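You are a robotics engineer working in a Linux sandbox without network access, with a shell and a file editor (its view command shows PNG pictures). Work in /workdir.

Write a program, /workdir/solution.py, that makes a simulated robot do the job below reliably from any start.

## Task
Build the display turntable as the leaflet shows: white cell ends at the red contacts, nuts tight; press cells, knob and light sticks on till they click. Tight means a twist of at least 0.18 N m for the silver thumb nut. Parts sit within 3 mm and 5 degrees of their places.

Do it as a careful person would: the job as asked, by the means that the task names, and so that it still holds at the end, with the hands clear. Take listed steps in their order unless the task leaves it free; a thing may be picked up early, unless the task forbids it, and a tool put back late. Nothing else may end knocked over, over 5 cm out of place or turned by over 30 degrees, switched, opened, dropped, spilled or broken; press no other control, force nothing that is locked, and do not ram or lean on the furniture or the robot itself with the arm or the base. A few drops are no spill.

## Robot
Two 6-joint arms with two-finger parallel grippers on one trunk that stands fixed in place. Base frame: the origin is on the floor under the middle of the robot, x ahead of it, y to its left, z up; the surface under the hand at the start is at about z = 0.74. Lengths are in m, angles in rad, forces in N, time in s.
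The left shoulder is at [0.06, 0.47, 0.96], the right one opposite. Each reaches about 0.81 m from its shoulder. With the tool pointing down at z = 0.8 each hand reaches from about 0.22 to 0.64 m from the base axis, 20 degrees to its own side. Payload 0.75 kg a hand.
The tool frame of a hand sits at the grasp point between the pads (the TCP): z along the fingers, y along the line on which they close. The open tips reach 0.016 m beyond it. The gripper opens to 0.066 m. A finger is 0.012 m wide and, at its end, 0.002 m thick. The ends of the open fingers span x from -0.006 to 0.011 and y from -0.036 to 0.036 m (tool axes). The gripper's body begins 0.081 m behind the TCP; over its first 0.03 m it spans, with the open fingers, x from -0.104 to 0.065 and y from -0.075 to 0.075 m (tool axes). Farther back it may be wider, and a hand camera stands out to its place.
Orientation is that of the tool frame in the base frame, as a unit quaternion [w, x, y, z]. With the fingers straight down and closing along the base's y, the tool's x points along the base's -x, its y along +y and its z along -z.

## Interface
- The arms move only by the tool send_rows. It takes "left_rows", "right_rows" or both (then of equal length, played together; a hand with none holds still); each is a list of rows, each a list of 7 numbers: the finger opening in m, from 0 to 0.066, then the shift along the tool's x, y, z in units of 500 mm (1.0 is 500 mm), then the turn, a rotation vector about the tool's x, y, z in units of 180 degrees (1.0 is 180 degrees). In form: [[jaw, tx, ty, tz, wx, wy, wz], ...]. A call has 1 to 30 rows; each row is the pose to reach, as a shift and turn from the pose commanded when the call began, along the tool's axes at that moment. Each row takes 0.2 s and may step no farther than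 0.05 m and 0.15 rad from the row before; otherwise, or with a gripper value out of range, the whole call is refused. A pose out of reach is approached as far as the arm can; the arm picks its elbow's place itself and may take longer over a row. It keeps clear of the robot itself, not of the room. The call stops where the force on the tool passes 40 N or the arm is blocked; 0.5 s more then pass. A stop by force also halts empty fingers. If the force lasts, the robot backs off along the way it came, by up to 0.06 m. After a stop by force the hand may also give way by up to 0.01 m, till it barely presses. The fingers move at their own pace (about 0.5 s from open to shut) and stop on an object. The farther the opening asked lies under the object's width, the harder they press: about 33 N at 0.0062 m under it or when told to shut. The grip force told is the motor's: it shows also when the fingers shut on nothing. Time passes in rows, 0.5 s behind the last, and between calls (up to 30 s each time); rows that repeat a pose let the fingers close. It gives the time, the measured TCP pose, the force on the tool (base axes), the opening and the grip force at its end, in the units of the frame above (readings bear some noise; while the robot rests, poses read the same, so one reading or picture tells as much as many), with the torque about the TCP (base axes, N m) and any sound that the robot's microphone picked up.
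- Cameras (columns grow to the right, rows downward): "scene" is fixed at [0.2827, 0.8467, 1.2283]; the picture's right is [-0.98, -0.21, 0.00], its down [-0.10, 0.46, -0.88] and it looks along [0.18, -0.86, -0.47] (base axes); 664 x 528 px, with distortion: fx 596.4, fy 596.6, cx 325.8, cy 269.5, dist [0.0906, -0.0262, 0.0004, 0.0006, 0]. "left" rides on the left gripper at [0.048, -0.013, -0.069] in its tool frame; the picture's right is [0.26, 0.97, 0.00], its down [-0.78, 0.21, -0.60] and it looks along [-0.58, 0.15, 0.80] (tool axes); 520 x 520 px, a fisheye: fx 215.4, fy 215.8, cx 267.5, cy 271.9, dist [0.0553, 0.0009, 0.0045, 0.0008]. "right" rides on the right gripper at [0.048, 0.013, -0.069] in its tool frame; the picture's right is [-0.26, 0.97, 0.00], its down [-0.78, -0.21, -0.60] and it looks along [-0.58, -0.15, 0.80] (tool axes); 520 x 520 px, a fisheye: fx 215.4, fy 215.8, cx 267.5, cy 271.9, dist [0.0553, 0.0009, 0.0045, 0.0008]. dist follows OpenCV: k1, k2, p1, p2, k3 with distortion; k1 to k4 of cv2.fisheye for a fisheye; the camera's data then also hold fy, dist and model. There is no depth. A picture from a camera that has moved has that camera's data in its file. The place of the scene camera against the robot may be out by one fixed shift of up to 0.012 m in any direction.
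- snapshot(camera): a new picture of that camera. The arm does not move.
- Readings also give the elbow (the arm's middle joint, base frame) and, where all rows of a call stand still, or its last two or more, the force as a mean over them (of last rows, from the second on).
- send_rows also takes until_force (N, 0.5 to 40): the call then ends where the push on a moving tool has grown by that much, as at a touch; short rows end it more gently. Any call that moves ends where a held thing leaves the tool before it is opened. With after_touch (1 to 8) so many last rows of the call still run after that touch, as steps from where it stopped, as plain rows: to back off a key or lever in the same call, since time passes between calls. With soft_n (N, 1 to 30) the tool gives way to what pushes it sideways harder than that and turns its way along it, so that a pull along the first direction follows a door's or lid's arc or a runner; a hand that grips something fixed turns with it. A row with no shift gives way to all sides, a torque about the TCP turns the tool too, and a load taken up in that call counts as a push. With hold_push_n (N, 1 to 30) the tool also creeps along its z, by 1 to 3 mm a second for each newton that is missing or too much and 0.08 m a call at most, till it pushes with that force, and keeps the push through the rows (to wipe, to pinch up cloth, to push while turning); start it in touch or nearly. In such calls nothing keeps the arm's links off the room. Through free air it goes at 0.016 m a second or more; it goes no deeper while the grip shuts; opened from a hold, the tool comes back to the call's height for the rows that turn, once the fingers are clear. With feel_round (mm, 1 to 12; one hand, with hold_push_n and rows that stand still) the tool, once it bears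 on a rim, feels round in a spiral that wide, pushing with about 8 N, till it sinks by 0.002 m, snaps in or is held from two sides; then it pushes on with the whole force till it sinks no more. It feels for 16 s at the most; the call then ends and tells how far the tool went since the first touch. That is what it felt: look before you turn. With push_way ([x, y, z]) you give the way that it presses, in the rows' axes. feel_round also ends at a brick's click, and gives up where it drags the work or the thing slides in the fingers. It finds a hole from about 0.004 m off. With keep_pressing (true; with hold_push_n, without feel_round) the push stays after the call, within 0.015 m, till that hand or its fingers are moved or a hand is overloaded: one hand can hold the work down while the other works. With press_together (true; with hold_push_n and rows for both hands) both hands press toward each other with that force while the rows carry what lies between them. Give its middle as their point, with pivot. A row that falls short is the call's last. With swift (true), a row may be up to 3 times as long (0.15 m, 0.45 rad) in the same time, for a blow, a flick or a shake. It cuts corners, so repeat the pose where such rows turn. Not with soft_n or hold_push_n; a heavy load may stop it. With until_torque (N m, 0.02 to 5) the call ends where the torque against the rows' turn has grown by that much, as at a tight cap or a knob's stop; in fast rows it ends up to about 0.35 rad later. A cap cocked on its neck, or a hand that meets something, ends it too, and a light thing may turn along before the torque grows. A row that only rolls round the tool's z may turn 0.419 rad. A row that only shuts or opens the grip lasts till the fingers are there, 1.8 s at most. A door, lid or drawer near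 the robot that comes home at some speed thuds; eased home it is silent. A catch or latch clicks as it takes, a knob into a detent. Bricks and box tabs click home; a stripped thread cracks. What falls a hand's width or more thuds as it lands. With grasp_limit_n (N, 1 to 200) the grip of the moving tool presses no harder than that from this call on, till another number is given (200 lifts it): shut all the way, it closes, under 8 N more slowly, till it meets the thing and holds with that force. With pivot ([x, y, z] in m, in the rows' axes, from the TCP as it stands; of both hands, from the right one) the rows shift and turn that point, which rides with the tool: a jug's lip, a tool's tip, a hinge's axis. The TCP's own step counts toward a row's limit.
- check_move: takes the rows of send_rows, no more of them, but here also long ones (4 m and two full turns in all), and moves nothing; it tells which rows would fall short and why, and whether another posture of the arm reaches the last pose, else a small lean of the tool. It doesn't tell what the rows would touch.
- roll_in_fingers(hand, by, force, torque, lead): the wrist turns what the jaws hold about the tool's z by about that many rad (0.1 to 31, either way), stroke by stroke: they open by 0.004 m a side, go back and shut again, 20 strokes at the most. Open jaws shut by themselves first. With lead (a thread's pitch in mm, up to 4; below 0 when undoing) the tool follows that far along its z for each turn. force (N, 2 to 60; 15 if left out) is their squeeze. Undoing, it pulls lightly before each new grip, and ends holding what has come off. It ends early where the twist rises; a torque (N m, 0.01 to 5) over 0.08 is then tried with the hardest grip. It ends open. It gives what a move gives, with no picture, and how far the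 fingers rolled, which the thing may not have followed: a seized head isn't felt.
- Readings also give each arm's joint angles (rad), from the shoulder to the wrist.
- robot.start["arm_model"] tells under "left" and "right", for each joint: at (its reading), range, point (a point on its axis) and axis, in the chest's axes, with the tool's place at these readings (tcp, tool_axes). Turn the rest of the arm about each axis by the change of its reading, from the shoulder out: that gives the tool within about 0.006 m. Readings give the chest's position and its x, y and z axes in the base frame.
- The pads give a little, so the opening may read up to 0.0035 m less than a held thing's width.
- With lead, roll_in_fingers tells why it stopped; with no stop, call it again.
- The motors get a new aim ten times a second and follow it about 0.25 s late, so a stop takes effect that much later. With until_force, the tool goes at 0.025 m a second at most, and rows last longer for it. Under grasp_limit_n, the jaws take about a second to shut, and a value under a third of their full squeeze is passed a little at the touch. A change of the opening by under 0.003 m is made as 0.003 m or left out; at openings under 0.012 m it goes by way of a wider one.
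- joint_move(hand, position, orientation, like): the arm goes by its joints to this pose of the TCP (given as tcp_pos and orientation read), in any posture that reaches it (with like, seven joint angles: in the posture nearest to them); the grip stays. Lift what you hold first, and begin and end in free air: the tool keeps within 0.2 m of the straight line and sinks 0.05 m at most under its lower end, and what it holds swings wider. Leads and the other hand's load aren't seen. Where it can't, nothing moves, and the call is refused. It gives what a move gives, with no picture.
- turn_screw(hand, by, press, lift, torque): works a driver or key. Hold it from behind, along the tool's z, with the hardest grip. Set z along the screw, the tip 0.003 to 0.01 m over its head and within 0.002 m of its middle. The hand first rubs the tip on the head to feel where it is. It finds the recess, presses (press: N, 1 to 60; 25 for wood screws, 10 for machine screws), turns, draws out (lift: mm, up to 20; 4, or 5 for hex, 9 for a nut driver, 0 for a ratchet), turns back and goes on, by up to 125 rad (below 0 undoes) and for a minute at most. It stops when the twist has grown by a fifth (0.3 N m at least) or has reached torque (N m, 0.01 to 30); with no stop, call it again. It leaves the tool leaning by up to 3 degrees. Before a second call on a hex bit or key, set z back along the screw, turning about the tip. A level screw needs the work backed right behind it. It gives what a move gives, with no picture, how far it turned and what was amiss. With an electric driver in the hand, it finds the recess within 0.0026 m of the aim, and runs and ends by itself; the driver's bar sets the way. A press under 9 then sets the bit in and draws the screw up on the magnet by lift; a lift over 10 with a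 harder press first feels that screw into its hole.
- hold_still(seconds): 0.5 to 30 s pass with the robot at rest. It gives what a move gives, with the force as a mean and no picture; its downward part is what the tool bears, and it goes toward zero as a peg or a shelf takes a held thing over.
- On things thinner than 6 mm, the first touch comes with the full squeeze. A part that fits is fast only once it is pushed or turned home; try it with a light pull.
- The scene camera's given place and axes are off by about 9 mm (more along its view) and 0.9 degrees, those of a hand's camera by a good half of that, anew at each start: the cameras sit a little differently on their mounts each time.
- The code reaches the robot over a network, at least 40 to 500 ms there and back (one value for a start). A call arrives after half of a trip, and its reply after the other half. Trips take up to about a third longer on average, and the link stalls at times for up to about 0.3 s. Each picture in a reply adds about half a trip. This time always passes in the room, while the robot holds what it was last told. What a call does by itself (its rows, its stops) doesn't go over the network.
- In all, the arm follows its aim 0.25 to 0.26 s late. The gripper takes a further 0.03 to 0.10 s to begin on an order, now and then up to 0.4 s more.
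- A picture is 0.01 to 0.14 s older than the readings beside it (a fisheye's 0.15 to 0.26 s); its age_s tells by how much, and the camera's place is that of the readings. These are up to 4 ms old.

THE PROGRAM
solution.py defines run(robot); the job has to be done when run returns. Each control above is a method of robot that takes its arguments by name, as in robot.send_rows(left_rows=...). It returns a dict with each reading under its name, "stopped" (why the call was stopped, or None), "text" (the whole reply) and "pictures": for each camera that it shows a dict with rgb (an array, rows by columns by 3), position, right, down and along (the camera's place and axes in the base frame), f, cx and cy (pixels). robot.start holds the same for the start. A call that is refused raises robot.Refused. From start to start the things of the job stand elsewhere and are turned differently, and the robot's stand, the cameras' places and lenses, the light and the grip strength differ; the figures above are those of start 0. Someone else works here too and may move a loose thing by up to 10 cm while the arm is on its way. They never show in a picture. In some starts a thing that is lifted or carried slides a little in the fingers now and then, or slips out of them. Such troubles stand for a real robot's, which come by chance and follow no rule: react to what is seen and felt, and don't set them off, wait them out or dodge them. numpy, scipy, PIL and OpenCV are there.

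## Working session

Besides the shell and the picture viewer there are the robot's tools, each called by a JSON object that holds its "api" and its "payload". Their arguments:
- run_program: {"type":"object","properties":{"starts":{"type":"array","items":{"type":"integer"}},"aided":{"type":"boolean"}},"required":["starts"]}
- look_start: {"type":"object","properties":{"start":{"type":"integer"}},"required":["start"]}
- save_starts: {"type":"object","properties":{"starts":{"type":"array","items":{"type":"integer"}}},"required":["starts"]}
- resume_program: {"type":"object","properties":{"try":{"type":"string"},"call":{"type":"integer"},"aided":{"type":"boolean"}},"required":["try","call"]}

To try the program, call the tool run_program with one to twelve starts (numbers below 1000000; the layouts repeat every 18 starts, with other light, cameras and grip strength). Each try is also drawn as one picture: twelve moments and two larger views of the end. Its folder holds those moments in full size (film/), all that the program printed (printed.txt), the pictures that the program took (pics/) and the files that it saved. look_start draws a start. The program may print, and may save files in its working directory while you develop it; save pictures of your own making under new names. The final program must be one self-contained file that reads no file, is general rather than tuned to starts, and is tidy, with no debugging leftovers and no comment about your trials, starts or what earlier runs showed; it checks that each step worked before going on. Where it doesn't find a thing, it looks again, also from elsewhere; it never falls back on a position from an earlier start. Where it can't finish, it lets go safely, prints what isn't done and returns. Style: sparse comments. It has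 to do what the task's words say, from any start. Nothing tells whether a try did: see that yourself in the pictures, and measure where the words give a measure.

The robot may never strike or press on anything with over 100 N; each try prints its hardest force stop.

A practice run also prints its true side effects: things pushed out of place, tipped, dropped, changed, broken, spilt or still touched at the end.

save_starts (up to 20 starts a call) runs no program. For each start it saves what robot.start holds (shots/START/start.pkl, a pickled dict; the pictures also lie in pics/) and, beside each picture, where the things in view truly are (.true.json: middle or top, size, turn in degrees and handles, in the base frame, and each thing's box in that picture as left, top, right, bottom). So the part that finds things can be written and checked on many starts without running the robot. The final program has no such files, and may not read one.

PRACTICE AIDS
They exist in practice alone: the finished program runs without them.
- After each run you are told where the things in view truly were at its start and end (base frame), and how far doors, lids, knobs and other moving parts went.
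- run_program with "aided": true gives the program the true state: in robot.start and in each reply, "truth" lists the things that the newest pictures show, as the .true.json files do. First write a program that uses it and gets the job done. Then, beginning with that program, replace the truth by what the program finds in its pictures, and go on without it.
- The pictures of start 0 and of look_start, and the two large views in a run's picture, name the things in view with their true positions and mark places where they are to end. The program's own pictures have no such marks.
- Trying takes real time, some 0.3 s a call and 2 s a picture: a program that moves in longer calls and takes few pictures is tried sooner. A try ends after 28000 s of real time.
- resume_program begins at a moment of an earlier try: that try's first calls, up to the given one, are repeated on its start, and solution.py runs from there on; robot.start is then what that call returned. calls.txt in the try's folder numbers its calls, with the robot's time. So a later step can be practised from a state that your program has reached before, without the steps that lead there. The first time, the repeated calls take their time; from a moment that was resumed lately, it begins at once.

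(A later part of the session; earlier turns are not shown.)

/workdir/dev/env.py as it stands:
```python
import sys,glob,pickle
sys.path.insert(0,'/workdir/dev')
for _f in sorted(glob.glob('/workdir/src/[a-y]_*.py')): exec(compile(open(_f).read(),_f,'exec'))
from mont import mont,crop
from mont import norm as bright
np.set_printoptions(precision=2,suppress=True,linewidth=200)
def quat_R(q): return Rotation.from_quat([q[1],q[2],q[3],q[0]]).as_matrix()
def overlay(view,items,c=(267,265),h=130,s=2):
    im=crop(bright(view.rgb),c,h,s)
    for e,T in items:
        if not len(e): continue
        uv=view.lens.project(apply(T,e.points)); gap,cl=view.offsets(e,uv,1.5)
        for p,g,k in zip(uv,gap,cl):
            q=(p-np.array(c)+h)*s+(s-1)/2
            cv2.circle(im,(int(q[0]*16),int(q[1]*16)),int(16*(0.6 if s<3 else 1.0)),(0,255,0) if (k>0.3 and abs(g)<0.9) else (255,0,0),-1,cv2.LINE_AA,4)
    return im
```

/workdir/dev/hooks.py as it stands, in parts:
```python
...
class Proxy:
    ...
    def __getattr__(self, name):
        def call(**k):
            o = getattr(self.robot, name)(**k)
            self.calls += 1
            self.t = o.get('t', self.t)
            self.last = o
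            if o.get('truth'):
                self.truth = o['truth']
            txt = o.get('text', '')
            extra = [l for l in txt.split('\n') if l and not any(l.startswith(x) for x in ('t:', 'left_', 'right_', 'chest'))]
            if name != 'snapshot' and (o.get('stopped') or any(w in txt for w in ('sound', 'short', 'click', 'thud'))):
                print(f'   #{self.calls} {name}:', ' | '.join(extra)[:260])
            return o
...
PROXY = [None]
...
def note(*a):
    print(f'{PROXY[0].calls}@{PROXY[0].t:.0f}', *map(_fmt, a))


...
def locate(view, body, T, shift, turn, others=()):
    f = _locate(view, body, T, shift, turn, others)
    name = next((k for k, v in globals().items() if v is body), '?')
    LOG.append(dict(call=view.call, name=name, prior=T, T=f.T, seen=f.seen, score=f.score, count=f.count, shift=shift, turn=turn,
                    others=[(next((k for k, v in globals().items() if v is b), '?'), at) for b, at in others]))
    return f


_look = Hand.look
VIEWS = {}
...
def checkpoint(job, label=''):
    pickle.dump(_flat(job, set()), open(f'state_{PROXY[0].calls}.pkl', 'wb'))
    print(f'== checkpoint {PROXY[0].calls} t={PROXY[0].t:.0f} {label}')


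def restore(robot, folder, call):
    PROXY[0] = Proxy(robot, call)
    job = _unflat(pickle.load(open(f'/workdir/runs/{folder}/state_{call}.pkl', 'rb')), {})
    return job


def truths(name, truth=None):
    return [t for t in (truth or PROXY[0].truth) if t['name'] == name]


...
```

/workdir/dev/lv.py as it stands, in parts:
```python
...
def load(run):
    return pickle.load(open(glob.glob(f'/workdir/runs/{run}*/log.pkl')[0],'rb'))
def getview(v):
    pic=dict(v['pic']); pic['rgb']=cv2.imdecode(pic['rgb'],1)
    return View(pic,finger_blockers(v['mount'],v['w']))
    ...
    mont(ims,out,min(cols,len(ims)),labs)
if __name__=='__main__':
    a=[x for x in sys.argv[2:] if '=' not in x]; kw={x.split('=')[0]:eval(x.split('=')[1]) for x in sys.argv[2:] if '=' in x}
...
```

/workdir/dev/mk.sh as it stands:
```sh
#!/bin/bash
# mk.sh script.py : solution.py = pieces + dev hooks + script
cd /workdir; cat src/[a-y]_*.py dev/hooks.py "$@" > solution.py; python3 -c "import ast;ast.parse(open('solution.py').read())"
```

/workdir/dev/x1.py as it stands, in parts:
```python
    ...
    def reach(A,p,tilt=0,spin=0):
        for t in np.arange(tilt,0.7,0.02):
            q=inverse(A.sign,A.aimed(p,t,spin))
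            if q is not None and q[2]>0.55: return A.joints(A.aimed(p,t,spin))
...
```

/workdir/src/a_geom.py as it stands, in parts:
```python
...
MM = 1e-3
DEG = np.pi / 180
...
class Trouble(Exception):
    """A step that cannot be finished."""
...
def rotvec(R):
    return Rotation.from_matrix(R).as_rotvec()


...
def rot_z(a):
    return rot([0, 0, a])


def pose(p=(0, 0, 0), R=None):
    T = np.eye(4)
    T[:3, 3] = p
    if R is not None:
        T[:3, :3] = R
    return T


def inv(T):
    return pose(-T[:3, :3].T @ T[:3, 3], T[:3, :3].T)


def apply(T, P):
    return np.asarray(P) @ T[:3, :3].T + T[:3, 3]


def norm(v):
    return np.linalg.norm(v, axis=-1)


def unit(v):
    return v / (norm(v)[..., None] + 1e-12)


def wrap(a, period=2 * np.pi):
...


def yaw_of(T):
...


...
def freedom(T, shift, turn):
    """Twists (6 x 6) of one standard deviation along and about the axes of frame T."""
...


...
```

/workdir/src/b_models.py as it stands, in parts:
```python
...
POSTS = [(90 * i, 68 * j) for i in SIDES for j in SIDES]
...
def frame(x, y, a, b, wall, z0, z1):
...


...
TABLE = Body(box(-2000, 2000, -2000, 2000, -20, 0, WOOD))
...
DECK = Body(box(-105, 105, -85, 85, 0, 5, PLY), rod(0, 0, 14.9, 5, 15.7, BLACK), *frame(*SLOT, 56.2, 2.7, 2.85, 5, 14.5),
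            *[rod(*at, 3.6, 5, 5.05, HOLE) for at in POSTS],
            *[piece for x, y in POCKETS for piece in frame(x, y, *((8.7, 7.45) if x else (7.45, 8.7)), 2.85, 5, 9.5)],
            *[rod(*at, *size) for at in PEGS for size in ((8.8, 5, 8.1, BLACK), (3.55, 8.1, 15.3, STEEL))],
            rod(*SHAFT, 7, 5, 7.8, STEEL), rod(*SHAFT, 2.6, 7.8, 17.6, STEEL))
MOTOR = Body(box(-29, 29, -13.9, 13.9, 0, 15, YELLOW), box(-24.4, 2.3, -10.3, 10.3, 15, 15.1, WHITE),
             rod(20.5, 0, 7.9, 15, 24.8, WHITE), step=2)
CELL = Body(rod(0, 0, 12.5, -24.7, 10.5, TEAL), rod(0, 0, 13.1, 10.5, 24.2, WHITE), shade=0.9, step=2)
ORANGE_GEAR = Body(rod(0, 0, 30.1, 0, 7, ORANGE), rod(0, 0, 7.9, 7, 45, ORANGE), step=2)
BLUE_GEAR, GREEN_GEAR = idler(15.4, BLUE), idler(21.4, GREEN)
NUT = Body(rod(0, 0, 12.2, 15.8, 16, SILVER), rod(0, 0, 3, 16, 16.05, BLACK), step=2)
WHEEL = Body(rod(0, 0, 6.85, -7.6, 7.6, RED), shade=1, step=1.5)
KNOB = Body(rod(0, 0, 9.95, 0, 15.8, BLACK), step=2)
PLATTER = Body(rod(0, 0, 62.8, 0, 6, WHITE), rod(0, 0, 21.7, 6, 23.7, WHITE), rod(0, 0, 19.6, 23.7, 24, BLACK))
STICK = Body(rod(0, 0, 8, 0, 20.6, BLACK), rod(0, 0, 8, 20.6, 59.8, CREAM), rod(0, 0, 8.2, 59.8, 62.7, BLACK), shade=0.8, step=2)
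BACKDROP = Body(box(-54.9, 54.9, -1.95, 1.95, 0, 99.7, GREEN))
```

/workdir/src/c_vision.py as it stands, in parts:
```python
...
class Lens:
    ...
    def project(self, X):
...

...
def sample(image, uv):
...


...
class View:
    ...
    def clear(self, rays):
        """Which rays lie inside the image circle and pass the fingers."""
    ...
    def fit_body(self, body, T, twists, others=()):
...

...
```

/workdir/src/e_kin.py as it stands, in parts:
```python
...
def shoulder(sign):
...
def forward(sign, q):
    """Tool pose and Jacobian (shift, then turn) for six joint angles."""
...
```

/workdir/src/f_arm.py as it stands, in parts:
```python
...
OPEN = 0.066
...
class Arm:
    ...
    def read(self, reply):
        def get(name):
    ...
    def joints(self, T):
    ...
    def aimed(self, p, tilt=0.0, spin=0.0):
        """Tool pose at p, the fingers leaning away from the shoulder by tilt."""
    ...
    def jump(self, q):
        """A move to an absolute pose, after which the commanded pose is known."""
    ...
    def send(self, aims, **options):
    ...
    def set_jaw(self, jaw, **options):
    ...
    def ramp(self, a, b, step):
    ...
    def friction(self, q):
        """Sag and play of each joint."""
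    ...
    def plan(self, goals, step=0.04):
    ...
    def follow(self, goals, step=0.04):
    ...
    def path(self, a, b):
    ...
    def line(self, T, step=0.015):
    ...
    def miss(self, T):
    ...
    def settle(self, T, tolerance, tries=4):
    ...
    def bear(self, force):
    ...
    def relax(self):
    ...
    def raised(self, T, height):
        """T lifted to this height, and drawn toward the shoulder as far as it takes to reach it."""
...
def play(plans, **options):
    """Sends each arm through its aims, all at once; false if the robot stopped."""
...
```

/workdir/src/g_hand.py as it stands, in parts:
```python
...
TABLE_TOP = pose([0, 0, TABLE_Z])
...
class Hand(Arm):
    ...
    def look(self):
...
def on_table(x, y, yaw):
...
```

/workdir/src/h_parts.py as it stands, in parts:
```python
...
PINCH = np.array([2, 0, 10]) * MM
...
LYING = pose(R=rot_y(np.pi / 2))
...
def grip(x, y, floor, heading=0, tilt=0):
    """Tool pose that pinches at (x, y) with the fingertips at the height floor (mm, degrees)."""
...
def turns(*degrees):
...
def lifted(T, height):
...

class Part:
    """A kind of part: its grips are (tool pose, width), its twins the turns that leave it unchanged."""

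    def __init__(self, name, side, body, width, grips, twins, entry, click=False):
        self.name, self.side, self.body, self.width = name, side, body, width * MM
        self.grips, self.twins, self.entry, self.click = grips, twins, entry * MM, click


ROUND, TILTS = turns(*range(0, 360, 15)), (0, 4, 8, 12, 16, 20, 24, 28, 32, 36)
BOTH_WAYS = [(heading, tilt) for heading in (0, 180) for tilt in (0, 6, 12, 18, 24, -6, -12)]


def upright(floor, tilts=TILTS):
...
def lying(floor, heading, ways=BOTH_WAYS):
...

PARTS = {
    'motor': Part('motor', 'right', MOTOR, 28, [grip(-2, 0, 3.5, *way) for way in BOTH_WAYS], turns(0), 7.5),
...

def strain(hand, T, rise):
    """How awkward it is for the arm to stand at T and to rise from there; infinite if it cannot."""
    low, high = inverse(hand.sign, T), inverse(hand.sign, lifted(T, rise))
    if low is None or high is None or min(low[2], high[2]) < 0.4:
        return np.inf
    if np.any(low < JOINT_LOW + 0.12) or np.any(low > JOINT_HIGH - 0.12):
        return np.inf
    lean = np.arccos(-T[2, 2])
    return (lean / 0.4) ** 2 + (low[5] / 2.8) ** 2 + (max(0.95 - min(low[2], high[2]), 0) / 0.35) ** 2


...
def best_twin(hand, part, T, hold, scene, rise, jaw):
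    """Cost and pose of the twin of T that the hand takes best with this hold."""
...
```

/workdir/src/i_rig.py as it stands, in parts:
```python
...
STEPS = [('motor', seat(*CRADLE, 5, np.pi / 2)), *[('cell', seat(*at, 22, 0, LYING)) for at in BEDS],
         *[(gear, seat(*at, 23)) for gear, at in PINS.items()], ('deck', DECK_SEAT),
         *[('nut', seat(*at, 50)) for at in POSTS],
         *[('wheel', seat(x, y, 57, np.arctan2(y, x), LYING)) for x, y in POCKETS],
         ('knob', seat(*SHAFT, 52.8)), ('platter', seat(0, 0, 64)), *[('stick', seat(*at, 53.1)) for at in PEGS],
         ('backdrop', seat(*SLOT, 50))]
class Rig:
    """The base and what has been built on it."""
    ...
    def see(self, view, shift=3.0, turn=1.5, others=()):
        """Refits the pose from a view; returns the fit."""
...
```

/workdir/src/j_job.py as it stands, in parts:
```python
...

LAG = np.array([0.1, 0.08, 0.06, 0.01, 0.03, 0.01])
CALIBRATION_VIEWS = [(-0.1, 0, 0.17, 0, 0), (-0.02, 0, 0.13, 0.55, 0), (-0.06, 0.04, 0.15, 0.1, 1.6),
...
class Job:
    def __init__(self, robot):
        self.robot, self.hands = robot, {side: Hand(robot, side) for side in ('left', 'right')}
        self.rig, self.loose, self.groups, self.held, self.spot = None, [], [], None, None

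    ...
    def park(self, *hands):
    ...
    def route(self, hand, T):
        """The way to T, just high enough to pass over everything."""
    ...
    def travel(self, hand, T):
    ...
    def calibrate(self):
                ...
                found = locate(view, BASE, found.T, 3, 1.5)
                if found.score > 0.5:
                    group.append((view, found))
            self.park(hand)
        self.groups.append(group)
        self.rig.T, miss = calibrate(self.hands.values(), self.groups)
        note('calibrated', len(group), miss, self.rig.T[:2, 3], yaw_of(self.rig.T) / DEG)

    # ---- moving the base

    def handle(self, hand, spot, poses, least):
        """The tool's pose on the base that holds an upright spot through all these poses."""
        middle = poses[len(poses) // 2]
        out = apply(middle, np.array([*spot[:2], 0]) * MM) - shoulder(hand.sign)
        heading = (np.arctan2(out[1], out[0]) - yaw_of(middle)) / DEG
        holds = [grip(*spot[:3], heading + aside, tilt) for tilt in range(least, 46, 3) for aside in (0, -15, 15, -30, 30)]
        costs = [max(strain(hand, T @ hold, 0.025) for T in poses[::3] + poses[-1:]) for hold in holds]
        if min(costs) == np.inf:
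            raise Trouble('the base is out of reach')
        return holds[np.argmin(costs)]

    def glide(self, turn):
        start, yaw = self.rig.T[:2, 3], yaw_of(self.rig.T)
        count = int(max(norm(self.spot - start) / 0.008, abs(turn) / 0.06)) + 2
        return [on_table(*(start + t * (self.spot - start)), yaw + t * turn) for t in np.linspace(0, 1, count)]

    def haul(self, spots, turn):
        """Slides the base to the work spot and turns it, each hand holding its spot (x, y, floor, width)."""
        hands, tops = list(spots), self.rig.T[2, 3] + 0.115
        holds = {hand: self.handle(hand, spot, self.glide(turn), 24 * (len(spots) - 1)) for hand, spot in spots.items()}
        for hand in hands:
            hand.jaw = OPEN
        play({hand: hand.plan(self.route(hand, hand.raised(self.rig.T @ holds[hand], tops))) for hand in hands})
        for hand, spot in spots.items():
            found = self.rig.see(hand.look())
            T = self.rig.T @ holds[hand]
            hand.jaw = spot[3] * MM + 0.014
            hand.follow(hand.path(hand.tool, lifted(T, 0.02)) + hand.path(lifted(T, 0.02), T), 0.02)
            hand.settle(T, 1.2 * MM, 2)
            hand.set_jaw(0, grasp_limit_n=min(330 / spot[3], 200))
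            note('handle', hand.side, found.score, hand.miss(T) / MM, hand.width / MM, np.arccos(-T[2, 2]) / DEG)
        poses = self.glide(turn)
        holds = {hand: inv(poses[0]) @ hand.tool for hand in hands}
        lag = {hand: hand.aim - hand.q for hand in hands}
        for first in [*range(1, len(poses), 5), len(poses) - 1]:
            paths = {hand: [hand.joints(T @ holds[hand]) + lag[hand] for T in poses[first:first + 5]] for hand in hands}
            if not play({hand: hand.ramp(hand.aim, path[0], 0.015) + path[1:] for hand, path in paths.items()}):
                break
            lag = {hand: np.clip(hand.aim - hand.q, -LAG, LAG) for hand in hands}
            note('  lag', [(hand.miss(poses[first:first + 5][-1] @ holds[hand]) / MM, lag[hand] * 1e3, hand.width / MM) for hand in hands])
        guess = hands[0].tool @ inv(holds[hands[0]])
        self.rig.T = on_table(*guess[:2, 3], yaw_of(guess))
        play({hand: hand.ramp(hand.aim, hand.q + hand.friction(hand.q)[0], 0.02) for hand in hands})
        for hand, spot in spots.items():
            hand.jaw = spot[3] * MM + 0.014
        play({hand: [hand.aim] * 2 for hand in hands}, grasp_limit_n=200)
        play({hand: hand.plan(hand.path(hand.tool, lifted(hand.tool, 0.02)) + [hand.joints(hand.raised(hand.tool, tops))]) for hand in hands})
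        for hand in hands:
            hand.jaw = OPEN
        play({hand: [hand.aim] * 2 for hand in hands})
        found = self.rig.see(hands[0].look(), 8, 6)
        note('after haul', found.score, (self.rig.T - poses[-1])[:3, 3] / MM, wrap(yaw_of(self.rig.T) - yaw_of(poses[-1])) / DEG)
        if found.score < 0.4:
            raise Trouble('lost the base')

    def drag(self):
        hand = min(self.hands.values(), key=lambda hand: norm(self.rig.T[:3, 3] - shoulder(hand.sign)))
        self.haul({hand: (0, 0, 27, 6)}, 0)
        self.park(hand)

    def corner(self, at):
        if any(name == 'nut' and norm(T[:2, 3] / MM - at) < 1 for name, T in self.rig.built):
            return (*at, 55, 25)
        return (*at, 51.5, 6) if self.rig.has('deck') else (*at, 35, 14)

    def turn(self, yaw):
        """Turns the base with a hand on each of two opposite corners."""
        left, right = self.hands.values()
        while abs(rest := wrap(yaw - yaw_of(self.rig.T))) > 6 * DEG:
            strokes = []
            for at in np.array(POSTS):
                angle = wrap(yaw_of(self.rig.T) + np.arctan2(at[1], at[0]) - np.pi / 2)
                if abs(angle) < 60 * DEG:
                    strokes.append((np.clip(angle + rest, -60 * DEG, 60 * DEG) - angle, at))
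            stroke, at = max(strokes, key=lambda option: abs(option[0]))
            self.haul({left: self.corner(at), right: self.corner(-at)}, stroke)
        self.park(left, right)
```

{"api": "resume_program", "payload": {"try": "014_start1", "call": 28, "aided": true}}

```text
start 1: the program ran to its end; ended at 167 s after 55 calls; force stops 0; side effects: none; picture: runs/016_start1/film.png
truly, at the start (base frame, m): turntable base middle [0.556, 0.069, 0.77], turned -103.0 degrees; gear motor middle [0.485, -0.2, 0.757], turned 0.0 degrees; green gear middle [0.56, -0.122, 0.754], turned -90.0 degrees; blue gear middle [0.485, -0.122, 0.754], turned -90.0 degrees; orange gear middle [0.643, -0.122, 0.768], turned -90.0 degrees; plywood deck middle [0.555, 0.365, 0.763], turned -90.0 degrees; red wheel middle [0.39, 0.455, 0.751], turned -90.0 degrees; red wheel middle [0.39, 0.395, 0.751], turned -90.0 degrees; red wheel middle [0.39, 0.335, 0.751], turned -90.0 degrees; red wheel middle [0.39, 0.275, 0.751], turned -90.0 degrees; round platter middle [0.669, -0.299, 0.766], turned 172.0 degrees; green backdrop middle [0.673, 0.365, 0.794], turned -90.0 degrees; round cell middle [0.404, -0.155, 0.757], turned -90.0 degrees; round cell middle [0.404, -0.255, 0.757], turned -90.0 degrees; silver thumb nut middle [0.435, 0.455, 0.752], turned -90.0 degrees; silver thumb nut middle [0.435, 0.395, 0.752], turned -90.0 degrees
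truly, at the end (base frame, m): turntable base middle [0.435, 0.045, 0.77], turned 44.0 degrees; gear motor middle [0.489, -0.215, 0.757], turned 3.0 degrees; green gear middle [0.56, -0.133, 0.754], turned -87.0 degrees; blue gear middle [0.485, -0.137, 0.754], turned -87.0 degrees; orange gear middle [0.642, -0.129, 0.768], turned -87.0 degrees; plywood deck middle [0.555, 0.365, 0.763], turned -90.0 degrees; red wheel middle [0.39, 0.455, 0.751], turned -90.0 degrees; red wheel middle [0.39, 0.395, 0.751], turned -90.0 degrees; red wheel middle [0.39, 0.335, 0.751], turned -90.0 degrees; red wheel middle [0.39, 0.275, 0.751], turned -90.0 degrees; round platter middle [0.677, -0.305, 0.766], turned 175.0 degrees; green backdrop middle [0.673, 0.365, 0.794], turned -90.0 degrees; round cell middle [0.405, -0.174, 0.757], turned -87.0 degrees; round cell middle [0.41, -0.274, 0.757], turned -87.0 degrees; silver thumb nut middle [0.435, 0.455, 0.752], turned -90.0 degrees; silver thumb nut middle [0.435, 0.395, 0.752], turned -90.0 degrees
33@81 handle left 0.806 [-1.0 0.7 -2.5] 5.6 17.9
34@83   lag (([15.3 14.4 0.4] [35.1 -39.6 -7.0 4.4 12.5 7.9] 5.9))
35@85   lag (([12.0 13.4 0.8] [64.2 -39.8 -2.3 10.0 2.7 6.3] 5.9))
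36@87   lag (([4.7 2.0 0.9] [72.7 -41.6 3.7 10.0 2.3 10.0] 5.6))
37@88   lag (([-2.1 -1.7 1.2] [66.3 -36.8 -2.1 10.0 8.3 4.4] 5.9))
38@89   lag (([-6.3 -3.5 1.2] [53.0 -29.9 -11.3 10.0 11.8 -0.9] 5.6))
43@95 after haul 0.793 [-5.2 -4.0 0.8] 3.14
== checkpoint 44 t=99 
50@111 handle left 0.794 [-1.2 1.5 0.1] 13.6 24
53@115 handle right 0.764 [-0.2 -0.6 -2.3] 13.6 23.4
54@117   lag (([1.6 -0.1 0.8] [5.0 -36.5 -2.3 8.0 0.7 5.7] 13.9) ([-24.7 16.7 -1.9] [-58.6 -13.9 1.5 -10.0 -1.8 -5.4] 13.3))
55@119   lag (([0.2 1.3 1.4] [8.4 -30.5 -9.2 -0.3 4.4 8.1] 13.6) ([-4.0 2.9 -4.7] [-66.2 -25.7 8.2 -10.0 -2.5 -9.0] 13.9))
56@121   lag (([-1.0 -7.7 2.1] [-3.9 -33.5 3.6 -10.0 -0.1 10.0] 13.6) ([1.2 -7.2 -4.3] [-54.9 -23.5 -11.2 -10.0 8.5 -2.2] 13.6))
57@123   lag (([4.2 -0.9 2.6] [3.0 -32.1 8.9 -10.0 6.8 10.0] 13.6) ([-3.5 -4.1 -1.9] [-56.4 -16.0 -30.3 -2.2 7.4 -9.9] 13.6))
58@125   lag (([3.4 4.6 2.8] [15.7 -20.2 -2.5 4.6 14.4 8.6] 13.6) ([-2.8 -1.1 -2.8] [-56.5 -17.8 -33.6 -10.0 -0.4 -2.9] 13.6))
59@127   lag (([2.5 6.9 3.5] [25.1 -5.3 -14.4 8.6 2.8 4.6] 13.6) ([-1.3 -0.4 -4.1] [-57.8 -25.5 -29.9 -7.3 -4.8 -8.9] 13.6))
60@128   lag (([6.1 5.2 2.5] [41.1 -1.2 -10.0 1.7 -12.9 10.0] 13.9) ([1.4 -3.6 -3.4] [-53.7 -27.3 -35.7 -2.2 -3.4 -7.4] 13.6))
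61@129   lag (([4.9 1.4 2.1] [50.4 -0.6 -2.4 2.2 -21.5 6.3] 13.6) ([3.6 -2.8 -0.3] [-46.0 -38.7 -12.9 -3.5 -21.0 2.6] 13.6))
66@135 after haul 0.848 [6.3 -3.9 0.7] -4.48
70@145 handle left 0.848 [-0.1 -0.1 -0.2] 13.6 24.1
74@151 handle right 0.815 [1.1 -0.4 -0.7] 13.9 23.9
75@152   lag (([6.6 -3.4 -0.8] [-0.0 -25.0 16.1 -6.6 2.3 10.0] 13.6) ([-20.7 18.1 -1.5] [-52.2 -17.4 3.6 10.0 5.4 -10.0] 13.6))
76@154   lag (([-6.6 -2.7 -1.5] [-13.3 -20.9 1.8 2.1 9.6 -0.6] 13.6) ([-4.5 -5.4 -2.1] [-51.2 -7.5 -21.4 3.7 8.6 -8.7] 13.9))
   #77 send_rows: left joints allow a turn about the tool's z of: [4.014, -2.094] | right joints allow a turn about the tool's z of: [3.84, -2.094] | stopped in row 5 (left hand): the held thing left the tool; the commanded pose is now the measured one
82@162 after haul 0.764 [13.1 -6.1 -0.1] -5.39
== checkpoint 83 t=166
```

```bash
cd /workdir
cd dev && cat > ortho.py <<'E'
from lv import *
def ortho(v,z=0.742,x0=0.15,x1=0.8,y0=-0.55,y1=0.6,res=0.001):
    view=getview(v); X,Y=np.meshgrid(np.arange(x1,x0,-res),np.arange(y1,y0,-res),indexing='ij')
    P=apply(inv(v['cam']),np.stack([X,Y,X*0+z],-1)); r=unit(P)
    ok=view.clear(r.reshape(-1,3)).reshape(X.shape); im=sample(bright(view.rgb),view.lens.project(P))
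    w=ok*(v['cam'][2,3]-z)/norm(P)**3
    return im,w
if __name__=='__main__':
    LOG,V=load(sys.argv[1]); ks=[k for k in V if k<=int(sys.argv[2])]
    # cameras with the final calibration
    st=pickle.load(open(glob.glob(f'/workdir/runs/{sys.argv[1]}*/state_{sys.argv[2]}.pkl')[0],'rb'))
    H={k:h[4] for k,h in st[4]['hands'].items()}
    best=None
    for k in ks:
        v=dict(V[k]); h=H[v['side']]; v['cam']=forward(h['sign'],v['q']+h['offset'])[0]@h['mount']
        im,w=ortho(v)
        if best is None: best,bw=im*0,w*0
        best[w>bw]=im[w>bw]; bw=np.maximum(w,bw)
    for x in np.arange(0.2,0.8,0.05): cv2.line(best,(0,int((0.8-x)*1000)),(12,int((0.8-x)*1000)),(255,255,0)); cv2.putText(best,f'{x:.2f}',(14,int((0.8-x)*1000)+4),0,0.4,(255,255,0))
    for y in np.arange(-0.5,0.6,0.05): cv2.line(best,(int((0.6-y)*1000),0),(int((0.6-y)*1000),12),(255,255,0)); cv2.putText(best,f'{y:.2f}',(int((0.6-y)*1000)-15,24),0,0.35,(255,255,0))
    cv2.imwrite('m1.png',best[...,::-1])
E
python3 ortho.py 014 28
```

```text
(no output)
```

View /workdir/dev/m1.png

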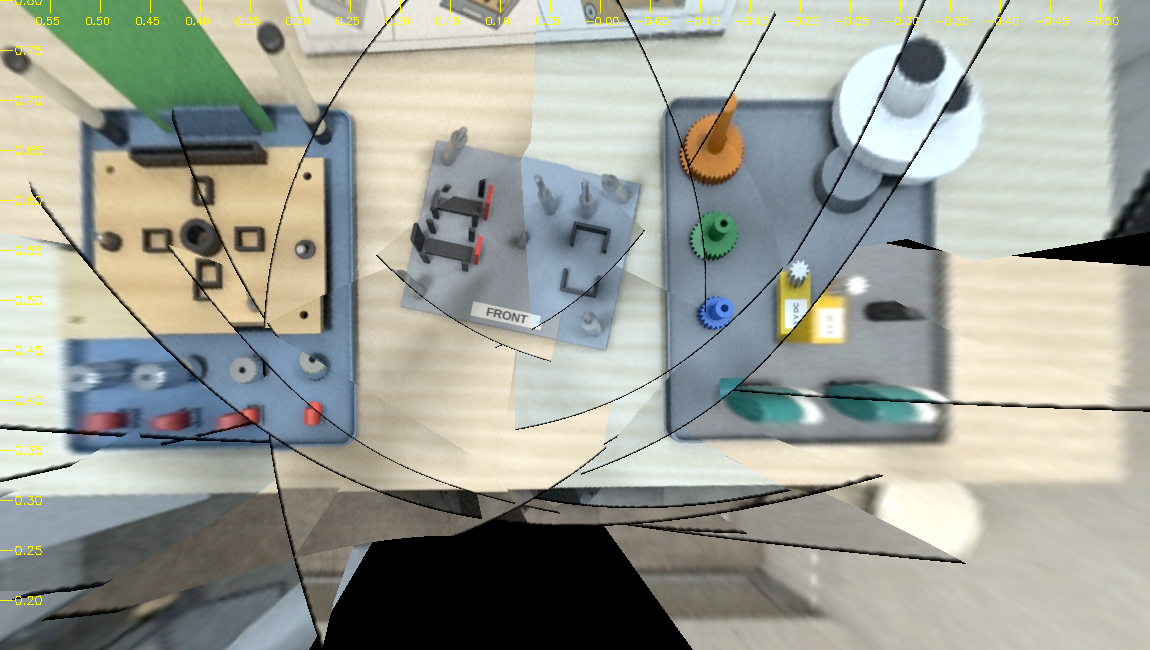

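```bash
cd /workdir
python3 - <<'E'
p='src/h_parts.py'; s=open(p).read()
a=s.index("class Part:"); b=s.index("ROUND, TILTS")
s=s[:a]+'''class Part:
    """A kind of part. Its grips are tool poses in its frame, its twins the turns that leave it as it is.

    It meets its seat entry mm above it, and can be seated about leeway mm beyond an upright hand's reach."""

    def __init__(self, name, side, body, width, grips, twins, entry, leeway, click=False):
        self.name, self.side, self.body, self.width = name, side, body, width * MM
        self.grips, self.twins, self.entry, self.leeway, self.click = grips, twins, entry * MM, leeway * MM, click


'''+s[b:]
a=s.index("PARTS = {"); b=s.index("def strain")
s=s[:a]+'''ROLLS = turns(0, -8, 8, -16, 16)
PARTS = {
    'motor': Part('motor', 'right', MOTOR, 28, [grip(-2, 0, 3.5, *way) for way in BOTH_WAYS], turns(0), 7.5, 40),
    'cell': Part('cell', 'right', CELL, 25, lying(-6, 0), ROLLS, 17.6, 40, True),
    'orange': Part('orange gear', 'right', ORANGE_GEAR, 16, upright(24), ROUND, 18, 100),
    'blue': Part('blue gear', 'right', BLUE_GEAR, 16, upright(9), ROUND, 18, 100),
    'green': Part('green gear', 'right', GREEN_GEAR, 16, upright(9), ROUND, 18, 100),
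    'deck': Part('deck', 'left', DECK, 30, [grip(0, 0, 6.5, h, t) for h in range(0, 360, 15) for t in (0, 6, 12)], turns(0), 25, 40),
    'nut': Part('thumb nut', 'left', NUT, 25, upright(5), ROUND, 10, 12),
    'wheel': Part('wheel', 'left', WHEEL, 16, lying(-1, 90), ROLLS, 4.5, 60),
    'knob': Part('knob', 'right', KNOB, 20, upright(3), ROUND, 9.8, 60, True),
    'platter': Part('platter', 'right', PLATTER, 43, upright(8.5), ROUND, 6.5, 100),
    'stick': Part('light stick', 'left', STICK, 16, upright(40), ROUND, 7.2, 60, True),
    'backdrop': Part('backdrop', 'left', BACKDROP, 4, [grip(x, 0, 85, *way) for x in (0, -25, 25) for way in BOTH_WAYS],
                     turns(0, 180), 9.5, 50),
}


'''+s[b:]
open(p,'w').write(s)

p='src/j_job.py'; s=open(p).read()
a=s.index("    # ---- moving the base")
s=s[:a]+'''    # ---- moving the base

    def lane(self, yaw):
        """The range of y in which the base, so turned, clears both trays."""
        half = 0.105 * abs(np.sin(yaw)) + 0.085 * abs(np.cos(yaw)) + 0.016
        middle = np.mean(self.gap)
        return min(self.gap[0] + half, middle), max(self.gap[1] - half, middle)

    def stretch(self, T, steps):
        """How hard it is to reach the seats of these steps with the base at T."""
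        cost = 0
        for kind, at in steps:
            part, p = PARTS[kind], (T @ at)[:3, 3]
            over = {hand.side: max(norm((p - shoulder(hand.sign))[:2]) - 0.565, 0) / part.leeway for hand in self.hands.values()}
            cost += min(over['left'] ** 2, over['right'] ** 2 + 0.3) if kind == 'nut' else over[part.side] ** 2
        return cost

    def stance(self, steps):
        """The best pose of the base for these steps, counting the work of turning it."""
        now = yaw_of(self.rig.T)
        poses = [on_table(self.front, y, yaw) for yaw in now + np.arange(-180, 180, 3) * DEG for y in np.linspace(*self.lane(yaw), 5)]
        return min(poses, key=lambda T: self.stretch(T, steps) + 0.25 * abs(wrap(yaw_of(T) - now)))

    def glide(self, place, turn):
        start, yaw = self.rig.T[:2, 3], yaw_of(self.rig.T)
        poses = []
        for t in np.linspace(0, 1, int(max(norm(place - start) / 0.008, abs(turn) / 0.06)) + 3):
            x, y = start + t * (place - start)
            poses.append(on_table(x, y + (np.clip(y, *self.lane(yaw + t * turn)) - y) * min(5 * t, 1), yaw + t * turn))
        return poses

    def handle(self, hand, spot, poses, least):
        """The tool's pose on the base that holds an upright spot through all these poses."""
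        middle = poses[len(poses) // 2]
        out = apply(middle, np.array([*spot[:2], 0]) * MM) - shoulder(hand.sign)
        heading = (np.arctan2(out[1], out[0]) - yaw_of(middle)) / DEG
        holds = [grip(*spot[:3], heading + aside, tilt) for tilt in range(least, 46, 3) for aside in (0, -15, 15, -30, 30)]
        costs = [max(strain(hand, T @ hold, 0.025) for T in poses[::3] + poses[-1:]) for hold in holds]
        if min(costs) == np.inf:
            raise Trouble('the base is out of reach')
        return holds[np.argmin(costs)]

    def haul(self, spots, place, turn):
        """Slides and turns the base, each hand holding its spot (x, y, floor, width)."""
        hands, top = list(spots), self.rig.T[2, 3] + 0.115
        holds = {hand: self.handle(hand, spot, self.glide(place, turn), 24 * (len(spots) - 1)) for hand, spot in spots.items()}
        set_jaws(dict.fromkeys(hands, OPEN), wait=False)
        play({hand: hand.plan(self.route(hand, hand.raised(self.rig.T @ holds[hand], top))) for hand in hands})
        for hand, spot in spots.items():
            found = self.rig.see(hand.look())
            T = self.rig.T @ holds[hand]
            hand.jaw = spot[3] * MM + 0.014
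            above = hand.raised(T, top - 0.03)
            hand.follow(hand.path(hand.tool, above) + hand.path(above, T), 0.02)
            hand.settle(T, 1.2 * MM, 2)
            hand.set_jaw(0)
            note('handle', hand.side, found.score, hand.miss(T) / MM, hand.width / MM, np.arccos(-T[2, 2]) / DEG)
        poses = self.glide(place, turn)
        holds = {hand: inv(poses[0]) @ hand.tool for hand in hands}
        lag = {hand: hand.aim - hand.q for hand in hands}
        for stretch in filter(len, np.split(np.array(poses[1:]), [2, 4, *range(7, len(poses), 4)]) + [poses[-1:]]):
            paths = {hand: [hand.joints(T @ holds[hand]) + lag[hand] for T in stretch] for hand in hands}
            if not play({hand: hand.ramp(hand.aim, path[0], 0.015) + path[1:] for hand, path in paths.items()}):
                break
            lag = {hand: np.clip(hand.aim - hand.q, -LAG, LAG) for hand in hands}
        guess = hands[0].tool @ inv(holds[hands[0]])
        self.rig.T = on_table(*guess[:2, 3], yaw_of(guess))
        play({hand: hand.ramp(hand.aim, hand.q + hand.friction(hand.q)[0], 0.02) for hand in hands})
        set_jaws({hand: spot[3] * MM + 0.014 for hand, spot in spots.items()})
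        play({hand: hand.plan(hand.path(hand.tool, hand.raised(hand.tool, top))) for hand in hands})
        set_jaws(dict.fromkeys(hands, OPEN))
        found = self.rig.see(hands[0].look(), 8, 6)
        note('after haul', found.score, (self.rig.T - poses[-1])[:3, 3] / MM, wrap(yaw_of(self.rig.T) - yaw_of(poses[-1])) / DEG)
        if found.score < 0.4:
            raise Trouble('lost the base')

    def arrange(self, steps):
        """Brings the base to where the seats of these steps are within reach."""
        left, right = self.hands.values()
        goal = self.stance(steps)
        note('stance', goal[:2, 3], yaw_of(goal) / DEG, self.stretch(goal, steps), self.stretch(self.rig.T, steps))
        for _ in range(8):
            place, rest = goal[:2, 3], wrap(yaw_of(goal) - yaw_of(self.rig.T))
            if self.stretch(self.rig.T, steps) < self.stretch(goal, steps) + 0.6:
                break
            if abs(rest) < 3 * DEG or self.rig.T[0, 3] > self.front + 0.03:
                hand = min(left, right, key=lambda hand: norm(self.rig.T[:3, 3] - shoulder(hand.sign)))
                self.park(left if hand is right else right)
                self.haul({hand: (0, 0, 26, 6)}, place, 0)
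                continue
            angles = [(wrap(yaw_of(self.rig.T) + np.arctan2(y, x) - np.pi / 2), x, y) for x, y in POSTS]
            strokes = [(np.clip(a + rest, -SWING, SWING) - a, x, y) for a, x, y in angles if abs(a) < SWING + 0.02]
            turn, x, y = max(strokes, key=lambda stroke: stroke[0] / rest)
            self.haul({left: (x, y, 26, 14), right: (-x, -y, 26, 14)}, place, turn)
        self.park(left, right)

    # ---- parts

    def choose(self, hand, part, T, target):
        """The hold that suits both the pick at T and the seat at target, with the twins of both poses."""
        options, scene = [], self.scene()
        for hold in part.grips:
            first, source = best_twin(hand, part, T, hold, scene, 0.025, part.width + 0.012)
            if first < min([np.inf] + [option[0] for option in options]):
                second, goal = best_twin(hand, part, target, hold, scene, part.entry + 0.012, part.width + 0.007)
                options.append((first + second, hold, source, goal))
        if not options or min(option[0] for option in options) == np.inf:
            raise Trouble(f'no way to hold the {part.name}')
        return min(options, key=lambda option: option[0])[1:]

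    def refit(self, view, shift=(2, 0.4, 1.5), turn=(1, 3, 1)):
        """Measures how the held part sits in the fingers."""
        hand, part, hold = self.held
        camera = hand.camera(view.q)
        scene = [(body, inv(camera) @ at) for body, at in [(TABLE, TABLE_TOP)] + self.scene()]
        doubt = freedom(inv(hand.mount) @ pose(PINCH), np.array(shift) * MM, np.array(turn) * DEG)
        found = view.fit_body(part.body, inv(hand.mount) @ inv(hold), doubt, scene)
        fitted = inv(hand.mount @ found.T)
        log_fit(view, part.body, found, self.scene())
        note('  in hand', found.score, found.count, (inv(fitted) - inv(hold))[:3, 3] / MM, rotvec(fitted[:3, :3].T @ hold[:3, :3]) / DEG)
        if found.score > 0.4:
            self.held = hand, part, fitted
        return found

    def pick(self, hand, part, T, hold):
        hand.jaw = OPEN
        self.travel(hand, hand.raised(T @ hold, (T @ hold)[2, 3] + 0.035))
        found = locate(hand.look(), part.body, T, [5, 5, 1], [1, 1, 5], self.scene())
        note('pick', part.name, found.score, found.count, (found.T - T)[:3, 3] / MM, rotvec(found.T[:3, :3] @ T[:3, :3].T) / DEG, 'lean', np.arccos(-(T @ hold)[2, 2]) / DEG)
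        T = found.T
        hand.jaw = min(part.width + 0.012, OPEN)
        hand.follow(hand.path(hand.tool, lifted(T @ hold, 0.022)) + hand.path(lifted(T @ hold, 0.022), T @ hold))
        hand.settle(T @ hold, 1 * MM, 3)
        hand.set_jaw(0)
        note('  gripped', hand.miss(T @ hold) / MM, hand.width / MM)
        hold = inv(T) @ hand.tool
        hold[:3, 3] += hold[:3, 1] * inv(hold)[1, 3]
        self.held = hand, part, hold
        hand.line(lifted(hand.tool, 0.025))

    def approach(self, at, height):
        """Brings the held part over its seat on the base."""
        hand, part, hold = self.held
        self.travel(hand, lifted(self.rig.T @ at @ hold, part.entry + 0.012))
        view = hand.look()
        self.refit(view)
        found = self.rig.see(view, others=[(part.body, hand.tool @ inv(self.held[2]))])
        T = lifted(self.rig.T @ at @ self.held[2], height)
        hand.line(T)
        first = hand.miss(T)
        hand.settle(T, 0.4 * MM)
        note('  over seat', found.score, first / MM, hand.miss(T) / MM)

    def release(self):
        hand, part, hold = self.held
        hand.relax()
        hand.set_jaw(part.width + 0.007)
        self.held = None
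        hand.line(lifted(hand.tool, 0.025))
        hand.set_jaw(OPEN)

    def check(self, hand, part, at):
        view = hand.look()
        seen = self.rig.see(view, others=[(part.body, self.rig.T @ at)])
        found = locate(view, part.body, self.rig.T @ at, [2, 2, 4], [3, 3, 3], self.scene())
        D = inv(self.rig.T) @ found.T
        note('  check', seen.score, found.score, found.count, (D - at)[:3, 3] / MM, rotvec(D[:3, :3] @ at[:3, :3].T) / DEG)
'''
s=s.replace("LAG = np.array(","SWING = 58 * DEG\nLAG = np.array(",1)
s=s.replace("self.rig, self.loose, self.groups, self.held, self.spot = None, [], [], None, None","self.rig, self.loose, self.groups, self.held = None, [], [], None\n        self.front, self.gap = None, None")
open(p,'w').write(s)

p='src/f_arm.py'; s=open(p).read()
s+='''

def set_jaws(openings, wait=True):
    for arm, jaw in openings.items():
        arm.jaw = jaw
    if wait:
        play({arm: [arm.aim] * 2 for arm in openings})
'''
open(p,'w').write(s)

p='dev/hooks.py'; s=open(p).read()
s=s.replace("_look = Hand.look",'''def log_fit(view, body, f, others):
    name = next((k for k, v in globals().items() if v is body), '?')
    LOG.append(dict(call=view.call, name=name, T=view.hand.camera(view.q) @ f.T, seen=f.T, score=f.score, count=f.count,
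                    others=[(next((k for k, v in globals().items() if v is b), '?'), at) for b, at in others]))


_look = Hand.look''')
s=s.replace("extra = [l for l in txt.split('\\n') if l and not any(l.startswith(x) for x in ('t:', 'left_', 'right_', 'chest'))]","extra = [l for l in txt.split('\\n') if l and not any(l.startswith(x) for x in ('t:', 'left', 'right', 'chest'))]")
s+='''

NAMES = dict(motor='gear motor', cell='round cell', orange='orange gear', blue='blue gear', green='green gear', deck='plywood deck',
             nut='silver thumb nut', wheel='red wheel', platter='round platter', backdrop='green backdrop')


def truth_parts(job, tr):
    """Loose parts from the start's truth, in the calibrated frame."""
    b = truths('turntable base', tr)[0]
    off = job.rig.T[:2, 3] - b['centre'][:2]
    def P(t, z=None, dyaw=0): return pose([*(np.array(t['centre'][:2]) + off), t['foot_top_z'][0] if z is None else z], rot_z((t['yaw'] + dyaw) * DEG))
    out = []
    for kind in ('motor', 'orange', 'blue', 'green', 'deck', 'platter', 'backdrop'):
        t = truths(NAMES[kind], tr)
        if t: out.append((kind, P(t[0])))
    D = dict(out)['deck']; K = dict(out)['backdrop']
    out += [('cell', P(t, 0.757) @ LYING) for t in truths('round cell', tr)]
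    out += [('nut', pose([*apply(D, [x, -0.12, 0])[:2], 0.744])) for x in (0.09, 0.03, -0.03, -0.09)]
    out += [('wheel', pose([*apply(D, [x, -0.165, 0])[:2], 0.751], D[:3, :3] @ rot_z(np.pi / 2)) @ LYING) for x in (0.09, 0.03, -0.03, -0.09)]
    out += [('stick', pose(apply(K, [x, 0, 0]))) for x in (0.1, -0.1)]
    G = dict(out)['green']
    out.append(('knob', pose(apply(G, [0.172, -0.075, 0]))))
    job.loose = out
    job.gap = (G[1, 3] + 0.051, D[1, 3] - 0.131)
    job.front = max(0.262 + round((D[0, 3] - off[0] - 0.505) / 0.05 - 0.1) * 0.05 + 0.095, 0.365) + off[0]


def begin():
    job = Job(PROXY[0]); tr = PROXY[0].start['truth']
    b = truths('turntable base', tr)[0]; job.rig = Rig(on_table(*b['centre'][:2], b['yaw'] * DEG))
    for h in job.hands.values(): h.jump(h.joints(h.aimed(np.array([0.3, 0.4 * h.sign, 0.98]))))
    job.calibrate()
    truth_parts(job, tr)
    return job


def take(job, i):
    kind, at = STEPS[i]; part = PARTS[kind]; hand = job.hands[part.side]
    k = next(k for k, (n, _) in enumerate(job.loose) if n == kind)
    T = job.loose.pop(k)[1]
    hold, T, goal = job.choose(hand, part, T, job.rig.T @ at)
    at = inv(job.rig.T) @ goal
    job.pick(hand, part, T, hold)
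    return hand, part, at
'''
open(p,'w').write(s)
E
cat > dev/x4.py <<'E'

def main(robot):
    job = begin(); checkpoint(job)
    for i in range(3):
        if i < 2: job.arrange(STEPS[:1] if i == 0 else STEPS[1:3]); checkpoint(job, 'arranged')
        hand, part, at = take(job, i)
        job.approach(at, part.entry + 0.003); checkpoint(job, 'over')
        T = job.rig.T @ at @ job.held[2]
        for h in (part.entry - 0.003, 0.004, -0.001):
            hand.line(lifted(T, h), 0.005); note('  down', h / MM, hand.miss(T) / MM, hand.force)
        if part.click:
            for f in (6, 12, 18, 24, 30):
                hand.heard = ''; hand.bear(f); note('  bear', f, hand.miss(T) / MM, hand.force)
                if 'click' in hand.heard: break
        job.release(); job.check(hand, part, at); job.rig.built.append((STEPS[i][0], at)); checkpoint(job, 'done')
E
dev/mk.sh dev/x4.py
```

```text
(no output)
```

{"api": "run_program", "payload": {"starts": [1], "aided": true}}

```text
start 1: the program ran to its end; ended at 98 s after 44 calls; force stops 0; side effects: none; picture: runs/017_start1/film.png
truly, at the start (base frame, m): turntable base middle [0.556, 0.069, 0.77], turned -103.0 degrees; gear motor middle [0.485, -0.2, 0.757], turned 0.0 degrees; green gear middle [0.56, -0.122, 0.754], turned -90.0 degrees; blue gear middle [0.485, -0.122, 0.754], turned -90.0 degrees; orange gear middle [0.643, -0.122, 0.768], turned -90.0 degrees; plywood deck middle [0.555, 0.365, 0.763], turned -90.0 degrees; red wheel middle [0.39, 0.455, 0.751], turned -90.0 degrees; red wheel middle [0.39, 0.395, 0.751], turned -90.0 degrees; red wheel middle [0.39, 0.335, 0.751], turned -90.0 degrees; red wheel middle [0.39, 0.275, 0.751], turned -90.0 degrees; round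 platter middle [0.669, -0.299, 0.766], turned 172.0 degrees; green backdrop middle [0.673, 0.365, 0.794], turned -90.0 degrees; round cell middle [0.404, -0.155, 0.757], turned -90.0 degrees; round cell middle [0.404, -0.255, 0.757], turned -90.0 degrees; silver thumb nut middle [0.435, 0.455, 0.752], turned -90.0 degrees; silver thumb nut middle [0.435, 0.395, 0.752], turned -90.0 degrees
truly, at the end (base frame, m): turntable base middle [0.506, 0.076, 0.77], turned -103.0 degrees; gear motor middle [0.485, -0.2, 0.757], turned 0.0 degrees; green gear middle [0.56, -0.122, 0.754], turned -90.0 degrees; blue gear middle [0.485, -0.122, 0.754], turned -90.0 degrees; orange gear middle [0.643, -0.122, 0.768], turned -90.0 degrees; plywood deck middle [0.555, 0.365, 0.763], turned -90.0 degrees; red wheel middle [0.39, 0.455, 0.751], turned -90.0 degrees; red wheel middle [0.39, 0.395, 0.751], turned -90.0 degrees; red wheel middle [0.39, 0.335, 0.751], turned -90.0 degrees; red wheel middle [0.39, 0.275, 0.751], turned -90.0 degrees; round platter middle [0.669, -0.299, 0.766], turned 172.0 degrees; green backdrop middle [0.673, 0.365, 0.794], turned -90.0 degrees; round cell middle [0.404, -0.155, 0.757], turned -90.0 degrees; round cell middle [0.404, -0.255, 0.757], turned -90.0 degrees; silver thumb nut middle [0.435, 0.455, 0.752], turned -90.0 degrees; silver thumb nut middle [0.435, 0.395, 0.752], turned -90.0 degrees
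28@72 calibrated 12 0.636 [0.555 0.0791] -102
== checkpoint 28 t=72 
28@72 stance [0.406 0.0601] -90 0.0647 8.18
35@85 handle left 0.8 [-1.8 1.7 -2.8] 5.6 18
   #39 send_rows: stopped in row 5 (left hand): the held thing left the tool; the commanded pose is now the measured one
44@98 after haul 0.062 [32.5 -20.3 0.0] -3.97
Traceback (most recent call last):
  File "solution.py", line 1242, in run
    main(robot)
    ~~~~^^^^^^^
  File "solution.py", line 1294, in main
    if i < 2: job.arrange(STEPS[:1] if i == 0 else STEPS[1:3]); checkpoint(job, 'arranged')
              ~~~~~~~~~~~^^^^^^^^^^^^^^^^^^^^^^^^^^^^^^^^^^^^^
  File "solution.py", line 1037, in arrange
    self.haul({hand: (0, 0, 26, 6)}, place, 0)
    ~~~~~~~~~^^^^^^^^^^^^^^^^^^^^^^^^^^^^^^^^^
  File "solution.py", line 1023, in haul
    raise Trouble('lost the base')
<run_path>.Trouble: lost the base
```

```bash
cd /workdir && sed -n 29,45p runs/017_start1/calls.txt | tr '\n' ';' && cat > dev/x5.py <<'E'

def main(robot):
    job = restore(robot, '017_start1', 28)
    hand = job.hands['left']; spot = (0, 0, 26, 6); place = np.array([0.406, 0.075])
    for aside, tilt in ((0, 18), (-45, 24)):
        out = job.rig.T[:3, 3] - shoulder(1)
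        hold = grip(0, 0, 26, (np.arctan2(out[1], out[0]) - yaw_of(job.rig.T)) / DEG + aside, tilt)
        hand.jaw = OPEN
        job.travel(hand, hand.raised(job.rig.T @ hold, 0.855)); job.rig.see(hand.look())
        T = job.rig.T @ hold; hand.jaw = 0.02; above = hand.raised(T, 0.825)
        hand.follow(hand.path(hand.tool, above) + hand.path(above, T), 0.02); hand.settle(T, 1.2 * MM, 2); hand.set_jaw(0)
        def report():
            f = job.rig.see(hand.look(), 6, 3)
            note(f.score, 'base', job.rig.T[:2, 3] / MM, yaw_of(job.rig.T) / DEG, 'pin in tool', apply(inv(hand.tool) @ job.rig.T, [0, 0, 0.035]) / MM, 'w', hand.width / MM, PROXY[0].last.get('left_grasp_force'), hand.force, (hand.aim - hand.q) * 1e3)
        report(); T0 = hand.tool; lag = hand.aim - hand.q
        for k in range(1, 6):
            T = pose(T0[:3, 3] + [-0.014 * k, 0, 0], T0[:3, :3]); before = hand.tool
            ok = hand.send(hand.ramp(hand.aim, hand.joints(T) + lag, 0.008)); lag = np.clip(hand.aim - hand.q, -LAG, LAG)
            job.rig.T[:2, 3] += (hand.tool - before)[:2, 3]
            report()
            if not ok: break
        PROXY[0].hold_still(seconds=4); report()
        hand.relax(); hand.set_jaw(0.02); hand.line(hand.raised(hand.tool, 0.855))
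E
dev/mk.sh dev/x5.py
```

```text
29 74.4 s send_rows;30 78.8 s send_rows;31 79.1 s snapshot;32 81.5 s send_rows;33 82.7 s send_rows;34 83.8 s send_rows;35 85.2 s send_rows;36 86.4 s send_rows;37 87.7 s send_rows;38 89.2 s send_rows;39 91.5 s send_rows;40 92.6 s send_rows;41 93.9 s send_rows;42 96.1 s send_rows;43 97.6 s send_rows;44 97.8 s snapshot;
```

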